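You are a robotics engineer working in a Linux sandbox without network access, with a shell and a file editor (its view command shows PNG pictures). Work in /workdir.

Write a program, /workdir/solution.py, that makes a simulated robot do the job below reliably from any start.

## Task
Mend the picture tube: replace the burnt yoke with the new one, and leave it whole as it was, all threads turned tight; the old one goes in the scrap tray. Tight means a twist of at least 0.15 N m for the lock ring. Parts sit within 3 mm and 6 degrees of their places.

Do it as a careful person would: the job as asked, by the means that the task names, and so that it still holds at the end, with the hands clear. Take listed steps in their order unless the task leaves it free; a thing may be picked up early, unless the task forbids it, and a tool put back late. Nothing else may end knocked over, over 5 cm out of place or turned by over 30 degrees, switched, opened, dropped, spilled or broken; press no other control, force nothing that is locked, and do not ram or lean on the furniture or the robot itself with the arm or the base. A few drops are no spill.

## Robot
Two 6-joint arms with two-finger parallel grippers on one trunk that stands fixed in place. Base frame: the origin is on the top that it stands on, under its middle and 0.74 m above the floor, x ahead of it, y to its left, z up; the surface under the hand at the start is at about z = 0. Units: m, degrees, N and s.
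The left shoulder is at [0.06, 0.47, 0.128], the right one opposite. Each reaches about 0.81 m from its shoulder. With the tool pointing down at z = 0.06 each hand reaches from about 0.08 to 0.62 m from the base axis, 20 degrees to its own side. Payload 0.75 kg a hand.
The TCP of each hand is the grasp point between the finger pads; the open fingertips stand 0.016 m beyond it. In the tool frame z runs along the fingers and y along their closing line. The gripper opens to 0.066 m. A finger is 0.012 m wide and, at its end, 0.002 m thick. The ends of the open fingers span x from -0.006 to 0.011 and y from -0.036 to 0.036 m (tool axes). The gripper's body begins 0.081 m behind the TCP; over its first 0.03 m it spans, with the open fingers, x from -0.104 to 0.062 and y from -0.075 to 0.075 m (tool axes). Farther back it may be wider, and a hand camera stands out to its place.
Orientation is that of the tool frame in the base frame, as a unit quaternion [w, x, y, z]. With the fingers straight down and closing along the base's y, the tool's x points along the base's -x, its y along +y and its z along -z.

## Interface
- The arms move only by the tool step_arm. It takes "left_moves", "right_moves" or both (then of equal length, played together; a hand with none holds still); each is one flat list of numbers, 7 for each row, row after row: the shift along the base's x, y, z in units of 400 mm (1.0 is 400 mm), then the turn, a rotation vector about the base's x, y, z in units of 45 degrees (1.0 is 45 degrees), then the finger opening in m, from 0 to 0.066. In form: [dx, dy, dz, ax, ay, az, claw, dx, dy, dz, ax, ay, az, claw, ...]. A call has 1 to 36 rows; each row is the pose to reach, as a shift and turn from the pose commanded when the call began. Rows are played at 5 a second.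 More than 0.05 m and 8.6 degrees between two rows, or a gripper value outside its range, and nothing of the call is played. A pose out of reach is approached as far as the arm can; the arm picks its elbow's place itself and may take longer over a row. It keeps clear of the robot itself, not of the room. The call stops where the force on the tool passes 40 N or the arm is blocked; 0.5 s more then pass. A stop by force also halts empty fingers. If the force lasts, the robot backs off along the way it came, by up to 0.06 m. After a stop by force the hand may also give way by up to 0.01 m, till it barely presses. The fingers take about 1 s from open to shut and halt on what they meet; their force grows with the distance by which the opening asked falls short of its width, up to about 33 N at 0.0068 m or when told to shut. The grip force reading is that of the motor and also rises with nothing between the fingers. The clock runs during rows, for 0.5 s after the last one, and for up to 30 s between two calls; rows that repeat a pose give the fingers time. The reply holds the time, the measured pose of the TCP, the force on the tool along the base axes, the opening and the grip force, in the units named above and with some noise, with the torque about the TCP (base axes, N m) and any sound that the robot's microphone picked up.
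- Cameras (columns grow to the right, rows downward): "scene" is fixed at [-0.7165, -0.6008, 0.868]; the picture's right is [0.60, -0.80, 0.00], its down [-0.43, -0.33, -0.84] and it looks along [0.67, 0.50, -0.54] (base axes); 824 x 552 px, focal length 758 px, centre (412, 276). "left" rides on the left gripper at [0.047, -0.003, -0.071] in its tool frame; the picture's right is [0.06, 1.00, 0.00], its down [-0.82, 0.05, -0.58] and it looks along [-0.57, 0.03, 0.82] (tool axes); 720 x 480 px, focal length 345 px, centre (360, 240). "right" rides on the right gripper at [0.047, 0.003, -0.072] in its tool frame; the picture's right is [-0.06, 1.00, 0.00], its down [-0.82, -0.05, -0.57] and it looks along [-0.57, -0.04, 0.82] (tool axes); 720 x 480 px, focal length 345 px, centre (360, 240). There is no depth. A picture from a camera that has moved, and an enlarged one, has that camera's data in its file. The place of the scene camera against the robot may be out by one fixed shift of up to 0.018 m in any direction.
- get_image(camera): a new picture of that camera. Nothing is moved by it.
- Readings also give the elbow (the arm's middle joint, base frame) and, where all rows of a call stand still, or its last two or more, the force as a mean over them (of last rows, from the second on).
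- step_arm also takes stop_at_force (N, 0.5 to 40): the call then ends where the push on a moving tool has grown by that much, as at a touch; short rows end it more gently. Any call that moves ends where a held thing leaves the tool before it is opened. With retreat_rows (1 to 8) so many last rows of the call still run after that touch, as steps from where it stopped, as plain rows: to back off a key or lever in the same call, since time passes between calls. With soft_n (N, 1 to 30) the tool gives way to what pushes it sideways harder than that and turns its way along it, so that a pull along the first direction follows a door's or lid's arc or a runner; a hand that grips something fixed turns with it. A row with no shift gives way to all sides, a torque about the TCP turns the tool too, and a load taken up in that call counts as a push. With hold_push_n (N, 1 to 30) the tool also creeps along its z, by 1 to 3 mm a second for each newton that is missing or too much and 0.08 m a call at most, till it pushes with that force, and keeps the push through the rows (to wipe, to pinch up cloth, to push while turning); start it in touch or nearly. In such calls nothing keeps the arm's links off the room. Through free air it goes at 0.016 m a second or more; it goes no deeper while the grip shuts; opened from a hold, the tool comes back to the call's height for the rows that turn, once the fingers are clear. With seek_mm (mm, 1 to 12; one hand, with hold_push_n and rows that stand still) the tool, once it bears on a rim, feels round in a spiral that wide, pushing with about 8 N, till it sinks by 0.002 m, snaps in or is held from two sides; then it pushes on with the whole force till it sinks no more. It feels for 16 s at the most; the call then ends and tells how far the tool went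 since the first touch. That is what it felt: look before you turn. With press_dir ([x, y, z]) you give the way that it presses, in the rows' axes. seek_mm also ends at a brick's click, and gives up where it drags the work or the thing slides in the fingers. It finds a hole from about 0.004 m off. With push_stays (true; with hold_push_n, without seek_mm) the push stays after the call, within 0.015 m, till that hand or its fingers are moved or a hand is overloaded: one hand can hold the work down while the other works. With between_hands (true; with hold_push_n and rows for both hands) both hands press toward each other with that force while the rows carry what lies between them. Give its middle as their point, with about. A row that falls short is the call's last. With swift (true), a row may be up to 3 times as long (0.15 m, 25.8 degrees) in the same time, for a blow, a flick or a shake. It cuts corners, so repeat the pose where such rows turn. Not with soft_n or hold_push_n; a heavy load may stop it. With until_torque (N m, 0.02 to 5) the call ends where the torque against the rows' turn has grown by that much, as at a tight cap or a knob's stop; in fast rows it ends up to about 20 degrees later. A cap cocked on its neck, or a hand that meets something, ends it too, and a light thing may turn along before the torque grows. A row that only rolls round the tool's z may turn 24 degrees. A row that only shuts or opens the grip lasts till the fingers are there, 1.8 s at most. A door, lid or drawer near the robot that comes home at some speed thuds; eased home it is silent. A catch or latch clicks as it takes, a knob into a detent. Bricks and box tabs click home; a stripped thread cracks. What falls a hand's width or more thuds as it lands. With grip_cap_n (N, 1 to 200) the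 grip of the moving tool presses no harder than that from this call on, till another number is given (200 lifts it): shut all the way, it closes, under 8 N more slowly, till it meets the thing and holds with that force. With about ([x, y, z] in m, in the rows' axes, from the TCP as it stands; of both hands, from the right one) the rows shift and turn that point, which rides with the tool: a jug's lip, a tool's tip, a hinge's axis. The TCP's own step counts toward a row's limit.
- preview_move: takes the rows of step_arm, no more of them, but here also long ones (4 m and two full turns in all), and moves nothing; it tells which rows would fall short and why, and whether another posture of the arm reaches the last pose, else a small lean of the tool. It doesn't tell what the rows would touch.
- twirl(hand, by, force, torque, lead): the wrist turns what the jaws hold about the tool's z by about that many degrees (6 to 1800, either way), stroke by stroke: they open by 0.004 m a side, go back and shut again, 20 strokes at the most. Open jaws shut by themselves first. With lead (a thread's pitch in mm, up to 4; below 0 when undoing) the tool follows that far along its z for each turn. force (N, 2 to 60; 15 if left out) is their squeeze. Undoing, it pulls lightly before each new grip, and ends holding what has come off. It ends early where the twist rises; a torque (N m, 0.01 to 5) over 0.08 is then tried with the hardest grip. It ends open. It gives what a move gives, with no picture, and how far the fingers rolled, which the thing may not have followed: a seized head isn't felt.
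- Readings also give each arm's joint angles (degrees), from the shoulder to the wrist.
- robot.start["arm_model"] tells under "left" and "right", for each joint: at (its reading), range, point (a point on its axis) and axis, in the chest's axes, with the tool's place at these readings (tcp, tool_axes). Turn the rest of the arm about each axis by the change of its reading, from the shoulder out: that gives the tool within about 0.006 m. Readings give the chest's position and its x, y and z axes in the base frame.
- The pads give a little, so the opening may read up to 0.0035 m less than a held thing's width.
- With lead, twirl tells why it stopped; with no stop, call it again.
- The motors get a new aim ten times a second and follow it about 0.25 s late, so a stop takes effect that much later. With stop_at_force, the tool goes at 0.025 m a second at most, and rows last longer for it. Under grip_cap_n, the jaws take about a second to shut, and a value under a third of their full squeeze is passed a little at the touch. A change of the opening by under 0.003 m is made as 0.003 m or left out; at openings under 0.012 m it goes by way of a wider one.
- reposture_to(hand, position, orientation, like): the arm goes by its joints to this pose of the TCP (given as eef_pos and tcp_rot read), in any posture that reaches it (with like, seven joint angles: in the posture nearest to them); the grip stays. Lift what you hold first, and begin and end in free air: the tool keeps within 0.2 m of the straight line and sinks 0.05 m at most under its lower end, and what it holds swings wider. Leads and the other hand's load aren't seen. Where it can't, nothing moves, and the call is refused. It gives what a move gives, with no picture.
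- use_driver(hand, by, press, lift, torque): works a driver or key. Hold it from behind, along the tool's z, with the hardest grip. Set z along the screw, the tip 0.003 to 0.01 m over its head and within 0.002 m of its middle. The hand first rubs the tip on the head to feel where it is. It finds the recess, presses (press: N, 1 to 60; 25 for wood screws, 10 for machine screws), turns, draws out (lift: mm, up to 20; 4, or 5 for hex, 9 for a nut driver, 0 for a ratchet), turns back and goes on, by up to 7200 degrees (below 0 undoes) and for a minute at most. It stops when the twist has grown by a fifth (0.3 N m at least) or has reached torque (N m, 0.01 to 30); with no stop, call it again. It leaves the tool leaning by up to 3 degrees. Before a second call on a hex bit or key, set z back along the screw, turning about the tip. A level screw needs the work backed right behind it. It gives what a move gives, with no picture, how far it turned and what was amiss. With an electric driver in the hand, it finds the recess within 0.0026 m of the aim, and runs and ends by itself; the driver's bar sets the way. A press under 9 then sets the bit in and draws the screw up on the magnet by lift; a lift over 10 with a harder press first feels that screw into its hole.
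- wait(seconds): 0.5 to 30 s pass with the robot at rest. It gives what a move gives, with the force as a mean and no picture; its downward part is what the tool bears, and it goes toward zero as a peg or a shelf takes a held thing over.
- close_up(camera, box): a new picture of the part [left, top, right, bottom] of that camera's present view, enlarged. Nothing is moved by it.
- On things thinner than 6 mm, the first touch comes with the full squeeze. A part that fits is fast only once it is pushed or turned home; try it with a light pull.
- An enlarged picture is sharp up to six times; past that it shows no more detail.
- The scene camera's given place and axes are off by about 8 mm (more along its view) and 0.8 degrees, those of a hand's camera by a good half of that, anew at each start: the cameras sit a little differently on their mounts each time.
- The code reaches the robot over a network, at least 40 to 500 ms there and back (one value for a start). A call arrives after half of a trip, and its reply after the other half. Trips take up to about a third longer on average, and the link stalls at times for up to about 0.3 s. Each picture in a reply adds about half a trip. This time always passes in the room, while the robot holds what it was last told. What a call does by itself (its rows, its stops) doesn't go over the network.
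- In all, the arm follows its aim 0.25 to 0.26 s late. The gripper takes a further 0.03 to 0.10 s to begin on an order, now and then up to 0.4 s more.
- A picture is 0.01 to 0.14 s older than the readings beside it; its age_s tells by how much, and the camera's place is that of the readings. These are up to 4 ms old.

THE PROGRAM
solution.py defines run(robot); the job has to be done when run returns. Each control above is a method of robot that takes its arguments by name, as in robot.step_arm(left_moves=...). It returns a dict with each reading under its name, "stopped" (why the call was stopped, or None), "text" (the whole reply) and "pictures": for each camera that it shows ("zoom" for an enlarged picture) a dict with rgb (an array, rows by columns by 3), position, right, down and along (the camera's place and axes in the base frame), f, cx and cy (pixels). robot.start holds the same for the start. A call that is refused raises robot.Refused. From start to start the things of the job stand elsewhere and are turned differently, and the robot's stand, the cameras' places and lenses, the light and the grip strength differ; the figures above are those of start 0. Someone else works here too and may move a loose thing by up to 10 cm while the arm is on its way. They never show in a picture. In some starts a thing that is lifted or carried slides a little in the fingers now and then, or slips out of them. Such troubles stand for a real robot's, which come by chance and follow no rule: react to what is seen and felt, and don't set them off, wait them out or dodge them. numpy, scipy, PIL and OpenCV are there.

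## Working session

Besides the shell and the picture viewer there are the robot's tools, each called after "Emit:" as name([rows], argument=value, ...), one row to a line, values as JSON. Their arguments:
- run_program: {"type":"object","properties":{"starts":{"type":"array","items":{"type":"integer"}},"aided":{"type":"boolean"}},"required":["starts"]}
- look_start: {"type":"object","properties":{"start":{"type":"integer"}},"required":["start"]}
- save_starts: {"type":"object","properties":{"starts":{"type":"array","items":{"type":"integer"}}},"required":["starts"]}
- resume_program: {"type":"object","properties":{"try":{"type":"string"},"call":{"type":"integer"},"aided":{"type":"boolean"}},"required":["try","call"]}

Start 0 reads:
t: 0.0
left_eef_pos: [0.3003, 0.47, 0.3478]
left_tcp_rot: [-0.004, 0.002, 1.0, 0.001]
left_force: [-0.2, 0.5, -0.1]
left_torque: [0.03, -0.02, -0.01]
left_gripper_width: 0.066
left_grip_force: 0.0
left_joint angles: [0.1, -17.8, 0.0, 85.2, -0.1, 113.0, -0.2]
left_elbow: [0.0248, 0.4701, 0.432]
right_eef_pos: [0.2964, -0.2962, 0.3498]
right_tcp_rot: [-0.003, 0.0, 1.0, -0.003]
right_force: [-0.2, -0.3, 0.4]
right_torque: [0.0, -0.01, -0.01]
right_gripper_width: 0.066
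right_grip_force: 0.0
right_joint angles: [36.4, -7.7, 0.0, 74.9, -0.1, 113.3, 36.3]
right_elbow: [0.0749, -0.4591, 0.4332]
chest position: [0.0, -0.0, 0.1282]
chest axes: [[1.0, 0.0, 0.0], [0.0, 1.0, 0.0], [0.0, 0.0, 1.0]]
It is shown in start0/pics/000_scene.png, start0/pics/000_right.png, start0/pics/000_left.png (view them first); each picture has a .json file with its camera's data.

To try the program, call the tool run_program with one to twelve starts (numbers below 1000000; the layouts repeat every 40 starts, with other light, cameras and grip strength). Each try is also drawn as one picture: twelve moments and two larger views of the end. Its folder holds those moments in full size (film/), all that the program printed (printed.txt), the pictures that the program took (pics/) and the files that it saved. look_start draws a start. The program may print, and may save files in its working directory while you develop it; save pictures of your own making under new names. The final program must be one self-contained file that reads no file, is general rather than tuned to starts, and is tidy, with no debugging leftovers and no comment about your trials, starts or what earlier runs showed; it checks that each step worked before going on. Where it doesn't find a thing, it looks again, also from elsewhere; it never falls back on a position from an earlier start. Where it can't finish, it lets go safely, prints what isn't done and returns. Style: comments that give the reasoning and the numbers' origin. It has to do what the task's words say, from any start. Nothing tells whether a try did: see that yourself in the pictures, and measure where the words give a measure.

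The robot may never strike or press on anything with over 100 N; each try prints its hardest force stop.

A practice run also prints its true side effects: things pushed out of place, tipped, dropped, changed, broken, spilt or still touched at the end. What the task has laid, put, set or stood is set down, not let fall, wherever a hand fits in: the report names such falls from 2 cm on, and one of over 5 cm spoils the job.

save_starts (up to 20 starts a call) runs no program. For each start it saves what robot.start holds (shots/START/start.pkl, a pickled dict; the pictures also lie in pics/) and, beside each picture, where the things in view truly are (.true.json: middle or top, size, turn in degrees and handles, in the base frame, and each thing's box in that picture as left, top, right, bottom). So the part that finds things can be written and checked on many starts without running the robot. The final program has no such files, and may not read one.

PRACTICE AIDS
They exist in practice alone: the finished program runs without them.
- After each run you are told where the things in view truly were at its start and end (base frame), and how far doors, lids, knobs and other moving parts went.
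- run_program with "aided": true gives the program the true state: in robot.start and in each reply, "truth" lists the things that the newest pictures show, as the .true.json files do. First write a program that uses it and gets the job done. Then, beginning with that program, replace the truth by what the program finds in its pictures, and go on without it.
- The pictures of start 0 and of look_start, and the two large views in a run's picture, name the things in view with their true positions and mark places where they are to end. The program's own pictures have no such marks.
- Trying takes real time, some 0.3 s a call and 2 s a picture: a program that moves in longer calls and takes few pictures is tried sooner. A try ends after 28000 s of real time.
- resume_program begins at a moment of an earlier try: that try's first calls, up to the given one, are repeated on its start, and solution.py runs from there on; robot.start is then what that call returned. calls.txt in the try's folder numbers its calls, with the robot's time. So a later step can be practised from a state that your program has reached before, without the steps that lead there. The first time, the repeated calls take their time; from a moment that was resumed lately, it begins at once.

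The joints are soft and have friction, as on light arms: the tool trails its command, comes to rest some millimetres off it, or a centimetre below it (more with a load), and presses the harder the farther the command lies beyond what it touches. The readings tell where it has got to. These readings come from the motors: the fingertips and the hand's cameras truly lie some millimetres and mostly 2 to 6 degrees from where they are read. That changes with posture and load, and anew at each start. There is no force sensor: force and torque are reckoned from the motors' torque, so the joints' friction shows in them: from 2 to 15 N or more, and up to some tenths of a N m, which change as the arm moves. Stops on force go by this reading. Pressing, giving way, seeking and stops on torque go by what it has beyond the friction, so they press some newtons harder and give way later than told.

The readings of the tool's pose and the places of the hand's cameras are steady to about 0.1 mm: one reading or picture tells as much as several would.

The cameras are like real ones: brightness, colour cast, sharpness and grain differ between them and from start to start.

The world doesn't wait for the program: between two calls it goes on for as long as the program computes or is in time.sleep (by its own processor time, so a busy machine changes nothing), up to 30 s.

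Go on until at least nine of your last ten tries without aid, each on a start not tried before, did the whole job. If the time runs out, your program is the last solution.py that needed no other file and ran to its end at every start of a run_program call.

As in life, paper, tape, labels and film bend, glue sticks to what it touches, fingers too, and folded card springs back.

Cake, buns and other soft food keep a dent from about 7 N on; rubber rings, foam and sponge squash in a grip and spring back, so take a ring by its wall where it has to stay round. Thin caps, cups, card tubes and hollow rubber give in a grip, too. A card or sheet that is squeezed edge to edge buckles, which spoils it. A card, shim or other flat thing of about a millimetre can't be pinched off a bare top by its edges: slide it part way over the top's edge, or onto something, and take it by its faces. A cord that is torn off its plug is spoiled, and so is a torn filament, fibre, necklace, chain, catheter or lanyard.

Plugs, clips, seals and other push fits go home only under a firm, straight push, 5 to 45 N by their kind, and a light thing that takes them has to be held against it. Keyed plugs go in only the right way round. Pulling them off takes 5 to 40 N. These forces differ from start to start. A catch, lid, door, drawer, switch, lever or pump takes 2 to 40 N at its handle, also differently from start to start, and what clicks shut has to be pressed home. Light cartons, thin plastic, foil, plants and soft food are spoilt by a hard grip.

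```bash
cd /workdir; ls -laR . | head -50; for f in start0/pics/*.json; do echo $f; cat $f; echo; done; nproc; python3 -V
```

```text
.:
total 16
drwxr-xr-x  4 agent agent 4096 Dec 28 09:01 .
drwxr-xr-x 22 root  root  4096 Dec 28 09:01 ..
drwxr-xr-x  2 agent agent 4096 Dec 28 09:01 pics
drwxr-xr-x  3 agent agent 4096 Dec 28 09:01 start0

./pics:
total 8
drwxr-xr-x 2 agent agent 4096 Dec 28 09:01 .
drwxr-xr-x 4 agent agent 4096 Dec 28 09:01 ..

./start0:
total 12
drwxr-xr-x 3 agent agent 4096 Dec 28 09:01 .
drwxr-xr-x 4 agent agent 4096 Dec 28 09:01 ..
drwxr-xr-x 2 agent agent 4096 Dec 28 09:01 pics

./start0/pics:
total 1488
drwxr-xr-x 2 agent agent   4096 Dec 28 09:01 .
drwxr-xr-x 3 agent agent   4096 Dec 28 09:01 ..
-rw-r--r-- 1 agent agent    197 Jan  1  1970 000_left.json
-rw-r--r-- 1 agent agent 387503 Jan  1  1970 000_left.png
-rw-r--r-- 1 agent agent    201 Jan  1  1970 000_right.json
-rw-r--r-- 1 agent agent 471887 Jan  1  1970 000_right.png
-rw-r--r-- 1 agent agent    199 Jan  1  1970 000_scene.json
-rw-r--r-- 1 agent agent 637696 Jan  1  1970 000_scene.png
start0/pics/000_left.json
{"position": [0.253, 0.4668, 0.4187], "right": [-0.0554, 0.9984, 0.0019], "down": [0.8199, 0.0443, 0.5708], "along": [0.5698, 0.0332, -0.8211], "f": 345.2, "cx": 360.0, "cy": 240.0, "age_s": 0.047}
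start0/pics/000_right.json
{"position": [0.2497, -0.2935, 0.4217], "right": [0.0606, 0.9982, -0.0057], "down": [0.8193, -0.0464, 0.5715], "along": [0.5702, -0.0393, -0.8205], "f": 345.2, "cx": 360.0, "cy": 240.0, "age_s": 0.023}
start0/pics/000_scene.json
{"position": [-0.7165, -0.6008, 0.868], "right": [0.6006, -0.7996, 0.0], "down": [-0.4334, -0.3255, -0.8403], "along": [0.6719, 0.5047, -0.5421], "f": 758.3, "cx": 412.0, "cy": 276.0, "age_s": 0.048}
2
Python 3.13.15
```

View /workdir/start0/pics/000_scene.png

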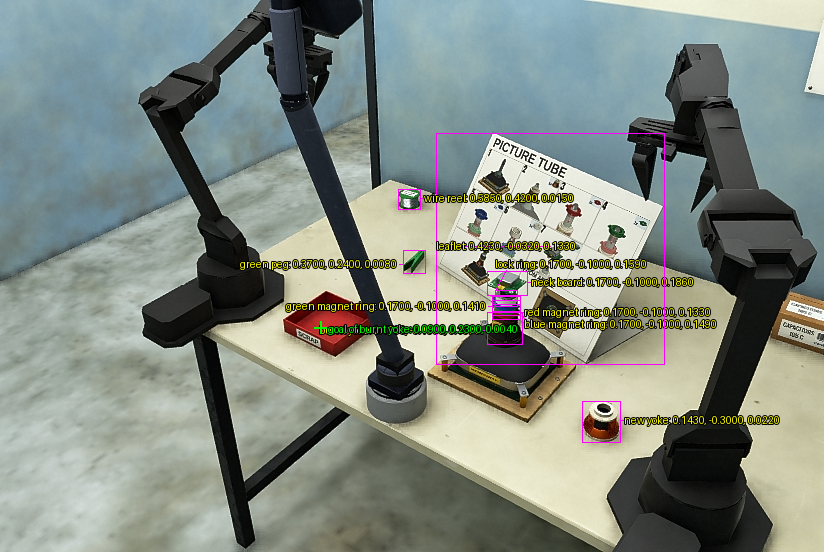

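View /workdir/start0/pics/000_right.png

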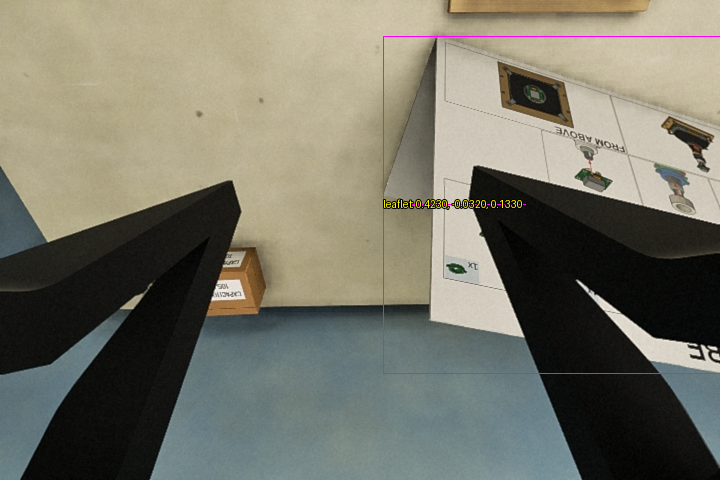

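View /workdir/start0/pics/000_left.png

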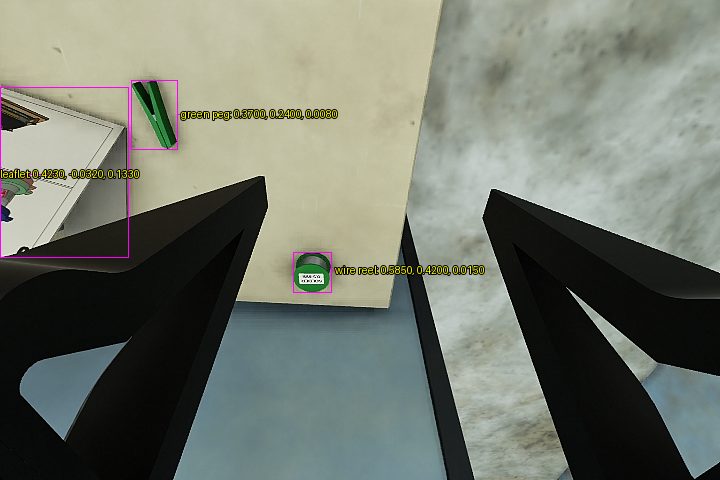

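Emit:
save_starts(starts=[0,1,2,3,4,5,6,7,8,9,10,11,12,13,14,15,16,17,18,19])

```text
shots/0: start.pkl, pics/000_scene.true.json, pics/000_right.true.json, pics/000_left.true.json
shots/1: start.pkl, pics/000_scene.true.json, pics/000_right.true.json, pics/000_left.true.json
shots/2: start.pkl, pics/000_scene.true.json, pics/000_right.true.json, pics/000_left.true.json
shots/3: start.pkl, pics/000_scene.true.json, pics/000_right.true.json, pics/000_left.true.json
shots/4: start.pkl, pics/000_scene.true.json, pics/000_right.true.json, pics/000_left.true.json
shots/5: start.pkl, pics/000_scene.true.json, pics/000_right.true.json, pics/000_left.true.json
shots/6: start.pkl, pics/000_scene.true.json, pics/000_right.true.json, pics/000_left.true.json
shots/7: start.pkl, pics/000_scene.true.json, pics/000_right.true.json, pics/000_left.true.json
shots/8: start.pkl, pics/000_scene.true.json, pics/000_right.true.json, pics/000_left.true.json
shots/9: start.pkl, pics/000_scene.true.json, pics/000_right.true.json, pics/000_left.true.json
shots/10: start.pkl, pics/000_scene.true.json, pics/000_right.true.json, pics/000_left.true.json
shots/11: start.pkl, pics/000_scene.true.json, pics/000_right.true.json, pics/000_left.true.json
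shots/12: start.pkl, pics/000_scene.true.json, pics/000_right.true.json, pics/000_left.true.json
shots/13: start.pkl, pics/000_scene.true.json, pics/000_right.true.json, pics/000_left.true.json
shots/14: start.pkl, pics/000_scene.true.json, pics/000_right.true.json, pics/000_left.true.json
shots/15: start.pkl, pics/000_scene.true.json, pics/000_right.true.json, pics/000_left.true.json
shots/16: start.pkl, pics/000_scene.true.json, pics/000_right.true.json, pics/000_left.true.json
shots/17: start.pkl, pics/000_scene.true.json, pics/000_right.true.json, pics/000_left.true.json
shots/18: start.pkl, pics/000_scene.true.json, pics/000_right.true.json, pics/000_left.true.json
shots/19: start.pkl, pics/000_scene.true.json, pics/000_right.true.json, pics/000_left.true.json
```

Emit:
look_start(start=1)

```text
t: 0.0
left_eef_pos: [0.3004, 0.4701, 0.3452]
left_tcp_rot: [-0.004, 0.002, 1.0, 0.001]
left_force: [-0.2, 0.5, -0.3]
left_torque: [-0.01, -0.04, -0.01]
left_gripper_width: 0.0659
left_grip_force: 0.1
left_joint angles: [0.1, -18.0, 0.0, 85.8, -0.1, 112.7, -0.2]
left_elbow: [0.0241, 0.4701, 0.432]
right_eef_pos: [0.3046, -0.1822, 0.3492]
right_tcp_rot: [-0.003, -0.001, 1.0, -0.004]
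right_force: [-0.1, -0.4, 0.1]
right_torque: [0.03, 0.05, 0.02]
right_gripper_width: 0.0659
right_grip_force: 0.1
right_joint angles: [49.7, 10.4, 0.0, 52.5, -0.1, 117.7, 49.4]
right_elbow: [0.133, -0.384, 0.412]
chest position: [-0.0001, 0.0, 0.128]
chest axes: [[1.0, -0.0004, 0.0], [0.0004, 1.0, 0.0], [0.0, 0.0, 1.0]]
pictures: runs/002_start1/pics/000_scene.png, runs/002_start1/pics/000_right.png, runs/002_start1/pics/000_left.png
```

```bash
cd /workdir; ls -R shots/0; cat shots/0/pics/000_scene.true.json; echo; cat shots/1/pics/000_scene.true.json; python3 -c "
import pickle
s=pickle.load(open('shots/0/start.pkl','rb'))
for k,v in s.items():
    if k!='pictures': print(k, v)
"
```

```text
shots/0:
pics
start.pkl

shots/0/pics:
000_left.json
000_left.png
000_left.true.json
000_right.json
000_right.png
000_right.true.json
000_scene.json
000_scene.png
000_scene.true.json
{"time_s": 0.0, "things": [{"name": "new yoke", "centre": [0.143, -0.3, 0.022], "size": [0.056, 0.056, 0.044], "yaw": 108.0, "tilt": 0, "foot_top_z": [0.0, 0.044], "box": [582, 401, 620, 442]}, {"name": "red magnet ring", "centre": [0.17, -0.1, 0.133], "size": [0.05, 0.037, 0.008], "yaw": -90.0, "tilt": 0, "foot_top_z": [0.129, 0.137], "box": [492, 304, 520, 319]}, {"name": "green magnet ring", "centre": [0.17, -0.1, 0.141], "size": [0.05, 0.037, 0.008], "yaw": -90.0, "tilt": 0, "foot_top_z": [0.137, 0.145], "box": [492, 300, 520, 315]}, {"name": "blue magnet ring", "centre": [0.17, -0.1, 0.149], "size": [0.05, 0.037, 0.008], "yaw": -90.0, "tilt": 0, "foot_top_z": [0.145, 0.153], "box": [492, 296, 520, 311]}, {"name": "lock ring", "centre": [0.17, -0.1, 0.159], "size": [0.034, 0.034, 0.012], "yaw": -90.0, "tilt": 0, "foot_top_z": [0.153, 0.165], "box": [495, 290, 517, 306]}, {"name": "neck board", "centre":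 [0.17, -0.1, 0.186], "size": [0.046, 0.046, 0.024], "yaw": -90.0, "tilt": 0, "foot_top_z": [0.174, 0.198], "box": [487, 271, 527, 295]}, {"name": "burnt yoke", "centre": [0.17, -0.1, 0.107], "size": [0.056, 0.056, 0.044], "yaw": -90.0, "tilt": 0, "foot_top_z": [0.085, 0.129], "box": [487, 312, 522, 344]}, {"name": "scrap", "top": [0.09, 0.23, 0.004], "size": [0.12, 0.11], "yaw": -90.0}, {"name": "leaflet", "centre": [0.423, -0.032, 0.133], "size": [0.42, 0.193, 0.265], "yaw": -105.0, "tilt": 0, "foot_top_z": [0.0, 0.265], "box": [436, 133, 664, 364]}, {"name": "green peg", "centre": [0.37, 0.24, 0.008], "size": [0.074, 0.021, 0.016], "yaw": -169.0, "tilt": 0, "foot_top_z": [0.0, 0.016], "box": [403, 250, 425, 273]}, {"name": "wire reel", "centre": [0.585, 0.42, 0.015], "size": [0.054, 0.054, 0.03], "yaw": -86.0, "tilt": 0, "foot_top_z": [0.0, 0.03], "box": [398, 189, 420, 209]}]}
{"time_s": 0.0, "things": [{"name": "new yoke", "centre": [0.046, -0.125, 0.022], "size": [0.056, 0.056, 0.044], "yaw": 114.0, "tilt": 0, "foot_top_z": [0.0, 0.044], "box": [443, 239, 477, 276]}, {"name": "red magnet ring", "centre": [0.17, -0.1, 0.133], "size": [0.05, 0.037, 0.008], "yaw": -90.0, "tilt": 0, "foot_top_z": [0.129, 0.137], "box": [373, 214, 397, 225]}, {"name": "green magnet ring", "centre": [0.17, -0.1, 0.141], "size": [0.05, 0.037, 0.008], "yaw": -90.0, "tilt": 0, "foot_top_z": [0.137, 0.145], "box": [373, 211, 397, 223]}, {"name": "blue magnet ring", "centre": [0.17, -0.1, 0.149], "size": [0.05, 0.037, 0.008], "yaw": -90.0, "tilt": 0, "foot_top_z": [0.145, 0.153], "box": [372, 203, 397, 220]}, {"name": "lock ring", "centre": [0.17, -0.1, 0.159], "size": [0.034, 0.034, 0.012], "yaw": -90.0, "tilt": 0, "foot_top_z": [0.153, 0.165], "box": [373, 204, 396, 214]}, {"name": "neck board",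 "centre": [0.17, -0.1, 0.186], "size": [0.046, 0.046, 0.024], "yaw": -90.0, "tilt": 0, "foot_top_z": [0.174, 0.198], "box": [364, 175, 404, 210]}, {"name": "burnt yoke", "centre": [0.17, -0.1, 0.107], "size": [0.056, 0.056, 0.044], "yaw": -90.0, "tilt": 0, "foot_top_z": [0.085, 0.129], "box": [368, 209, 404, 243]}, {"name": "scrap", "top": [0.09, 0.23, 0.004], "size": [0.12, 0.11], "yaw": -90.0}, {"name": "leaflet", "centre": [0.468, -0.013, 0.133], "size": [0.42, 0.193, 0.265], "yaw": -97.0, "tilt": 0, "foot_top_z": [0.0, 0.265], "box": [23, 33, 316, 369]}, {"name": "green peg", "centre": [0.37, 0.24, 0.008], "size": [0.074, 0.021, 0.016], "yaw": -169.0, "tilt": 0, "foot_top_z": [0.0, 0.016], "box": [163, 385, 214, 405]}, {"name": "wire reel", "centre": [0.585, 0.42, 0.015], "size": [0.054, 0.054, 0.03], "yaw": -86.0, "tilt": 0, "foot_top_z": [0.0, 0.03]}]}stopped None
text t: 0.0
left_eef_pos: [0.3003, 0.47, 0.3478]
left_tcp_rot: [-0.004, 0.002, 1.0, 0.001]
left_force: [-0.2, 0.5, -0.1]
left_torque: [0.03, -0.02, -0.01]
left_gripper_width: 0.066
left_grip_force: 0.0
left_joint angles: [0.1, -17.8, 0.0, 85.2, -0.1, 113.0, -0.2]
left_elbow: [0.0248, 0.4701, 0.432]
right_eef_pos: [0.2964, -0.2962, 0.3498]
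right_tcp_rot: [-0.003, 0.0, 1.0, -0.003]
right_force: [-0.2, -0.3, 0.4]
right_torque: [0.0, -0.01, -0.01]
right_gripper_width: 0.066
right_grip_force: 0.0
right_joint angles: [36.4, -7.7, 0.0, 74.9, -0.1, 113.3, 36.3]
right_elbow: [0.0749, -0.4591, 0.4332]
chest position: [0.0, -0.0, 0.1282]
chest axes: [[1.0, 0.0, 0.0], [0.0, 1.0, 0.0], [0.0, 0.0, 1.0]]
t 0.0
left_eef_pos [0.3003, 0.47, 0.3478]
left_tcp_rot [-0.004, 0.002, 1.0, 0.001]
left_force [-0.2, 0.5, -0.1]
left_torque [0.03, -0.02, -0.01]
left_gripper_width 0.066
left_grip_force 0.0
left_joint angles [0.1, -17.8, 0.0, 85.2, -0.1, 113.0, -0.2]
left_elbow [0.0248, 0.4701, 0.432]
right_eef_pos [0.2964, -0.2962, 0.3498]
right_tcp_rot [-0.003, 0.0, 1.0, -0.003]
right_force [-0.2, -0.3, 0.4]
right_torque [0.0, -0.01, -0.01]
right_gripper_width 0.066
right_grip_force 0.0
right_joint angles [36.4, -7.7, 0.0, 74.9, -0.1, 113.3, 36.3]
right_elbow [0.0749, -0.4591, 0.4332]
chest position [0.0, -0.0, 0.1282]
chest axes [[1.0, 0.0, 0.0], [0.0, 1.0, 0.0], [0.0, 0.0, 1.0]]
arm_model {'left': {'at': [0.08, -17.84, 0.01, 85.23, -0.07, 113.04, -0.2], 'range': [[-175.0, 175.0], [-104.0, 70.0], [0.0, 0.0], [2.0, 178.0], [-175.0, 175.0], [-105.0, 126.0], [-175.0, 175.0]], 'point': [[0.06, 0.47, -0.048], [0.06, 0.47, 0.0], [0.06, 0.47, 0.0], [0.0248, 0.4701, 0.3039], [0.2094, 0.4698, 0.3808], [0.3017, 0.4697, 0.4192], [0.3009, 0.4698, 0.3145]], 'axis': [[0.0, 0.0, -1.0], [0.0014, 1.0, 0.0], [0.0, 0.0, 0.0], [0.0014, 1.0, 0.0], [-0.9231, 0.0013, -0.3845], [0.001, 1.0, 0.0012], [0.0074, -0.0012, 1.0]], 'slides': [False, False, False, False, False, False, False], 'tcp': [0.3003, 0.4699, 0.2195], 'tool_axes': [[-1.0, 0.0037, 0.0066], [0.0037, 1.0, 0.0011], [-0.0066, 0.0012, -1.0]]}, 'right': {'at': [36.37, -7.74, 0.0, 74.94, -0.05, 113.32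, 36.31], 'range': [[-175.0, 175.0], [-104.0, 70.0], [0.0, 0.0], [2.0, 178.0], [-175.0, 175.0], [-105.0, 126.0], [-175.0, 175.0]], 'point': [[0.06, -0.47, -0.048], [0.06, -0.47, 0.0], [0.06, -0.47, 0.0], [0.075, -0.459, 0.3053], [0.2235, -0.3496, 0.3828], [0.2977, -0.295, 0.4216], [0.297, -0.2956, 0.3168]], 'axis': [[0.0, 0.0, 1.0], [-0.5929, 0.8053, 0.0], [0.0, 0.0, 0.0], [-0.5929, 0.8053, 0.0], [0.7423, 0.5466, 0.3875], [-0.5926, 0.8055, -0.0009], [-0.0067, -0.006, -1.0]], 'slides': [False, False, False, False, False, False, False], 'tcp': [0.2964, -0.2962, 0.2218], 'tool_axes': [[-1.0, 0.0003, 0.0059], [0.0003, 1.0, -0.006], [-0.0059, -0.006, -1.0]]}}
```

View /workdir/runs/002_start1/pics/000_scene.png

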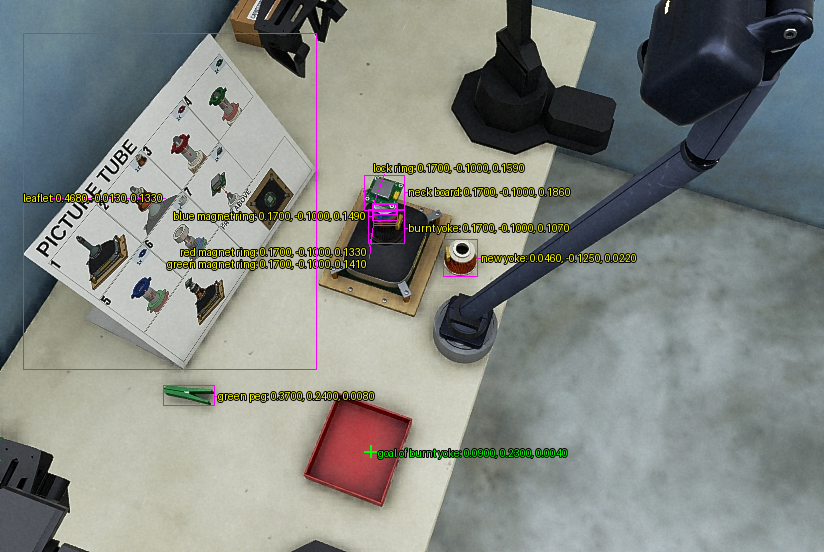

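Emit:
save_starts(starts=[20,21,22,23,24,25,26,27,28,29,30,31,32,33,34,35,36,37,38,39])

```text
shots/20: start.pkl, pics/000_scene.true.json, pics/000_right.true.json, pics/000_left.true.json
shots/21: start.pkl, pics/000_scene.true.json, pics/000_right.true.json, pics/000_left.true.json
shots/22: start.pkl, pics/000_scene.true.json, pics/000_right.true.json, pics/000_left.true.json
shots/23: start.pkl, pics/000_scene.true.json, pics/000_right.true.json, pics/000_left.true.json
shots/24: start.pkl, pics/000_scene.true.json, pics/000_right.true.json, pics/000_left.true.json
shots/25: start.pkl, pics/000_scene.true.json, pics/000_right.true.json, pics/000_left.true.json
shots/26: start.pkl, pics/000_scene.true.json, pics/000_right.true.json, pics/000_left.true.json
shots/27: start.pkl, pics/000_scene.true.json, pics/000_right.true.json, pics/000_left.true.json
shots/28: start.pkl, pics/000_scene.true.json, pics/000_right.true.json, pics/000_left.true.json
shots/29: start.pkl, pics/000_scene.true.json, pics/000_right.true.json, pics/000_left.true.json
shots/30: start.pkl, pics/000_scene.true.json, pics/000_right.true.json, pics/000_left.true.json
shots/31: start.pkl, pics/000_scene.true.json, pics/000_right.true.json, pics/000_left.true.json
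shots/32: start.pkl, pics/000_scene.true.json, pics/000_right.true.json, pics/000_left.true.json
shots/33: start.pkl, pics/000_scene.true.json, pics/000_right.true.json, pics/000_left.true.json
shots/34: start.pkl, pics/000_scene.true.json, pics/000_right.true.json, pics/000_left.true.json
shots/35: start.pkl, pics/000_scene.true.json, pics/000_right.true.json, pics/000_left.true.json
shots/36: start.pkl, pics/000_scene.true.json, pics/000_right.true.json, pics/000_left.true.json
shots/37: start.pkl, pics/000_scene.true.json, pics/000_right.true.json, pics/000_left.true.json
shots/38: start.pkl, pics/000_scene.true.json, pics/000_right.true.json, pics/000_left.true.json
shots/39: start.pkl, pics/000_scene.true.json, pics/000_right.true.json, pics/000_left.true.json
```

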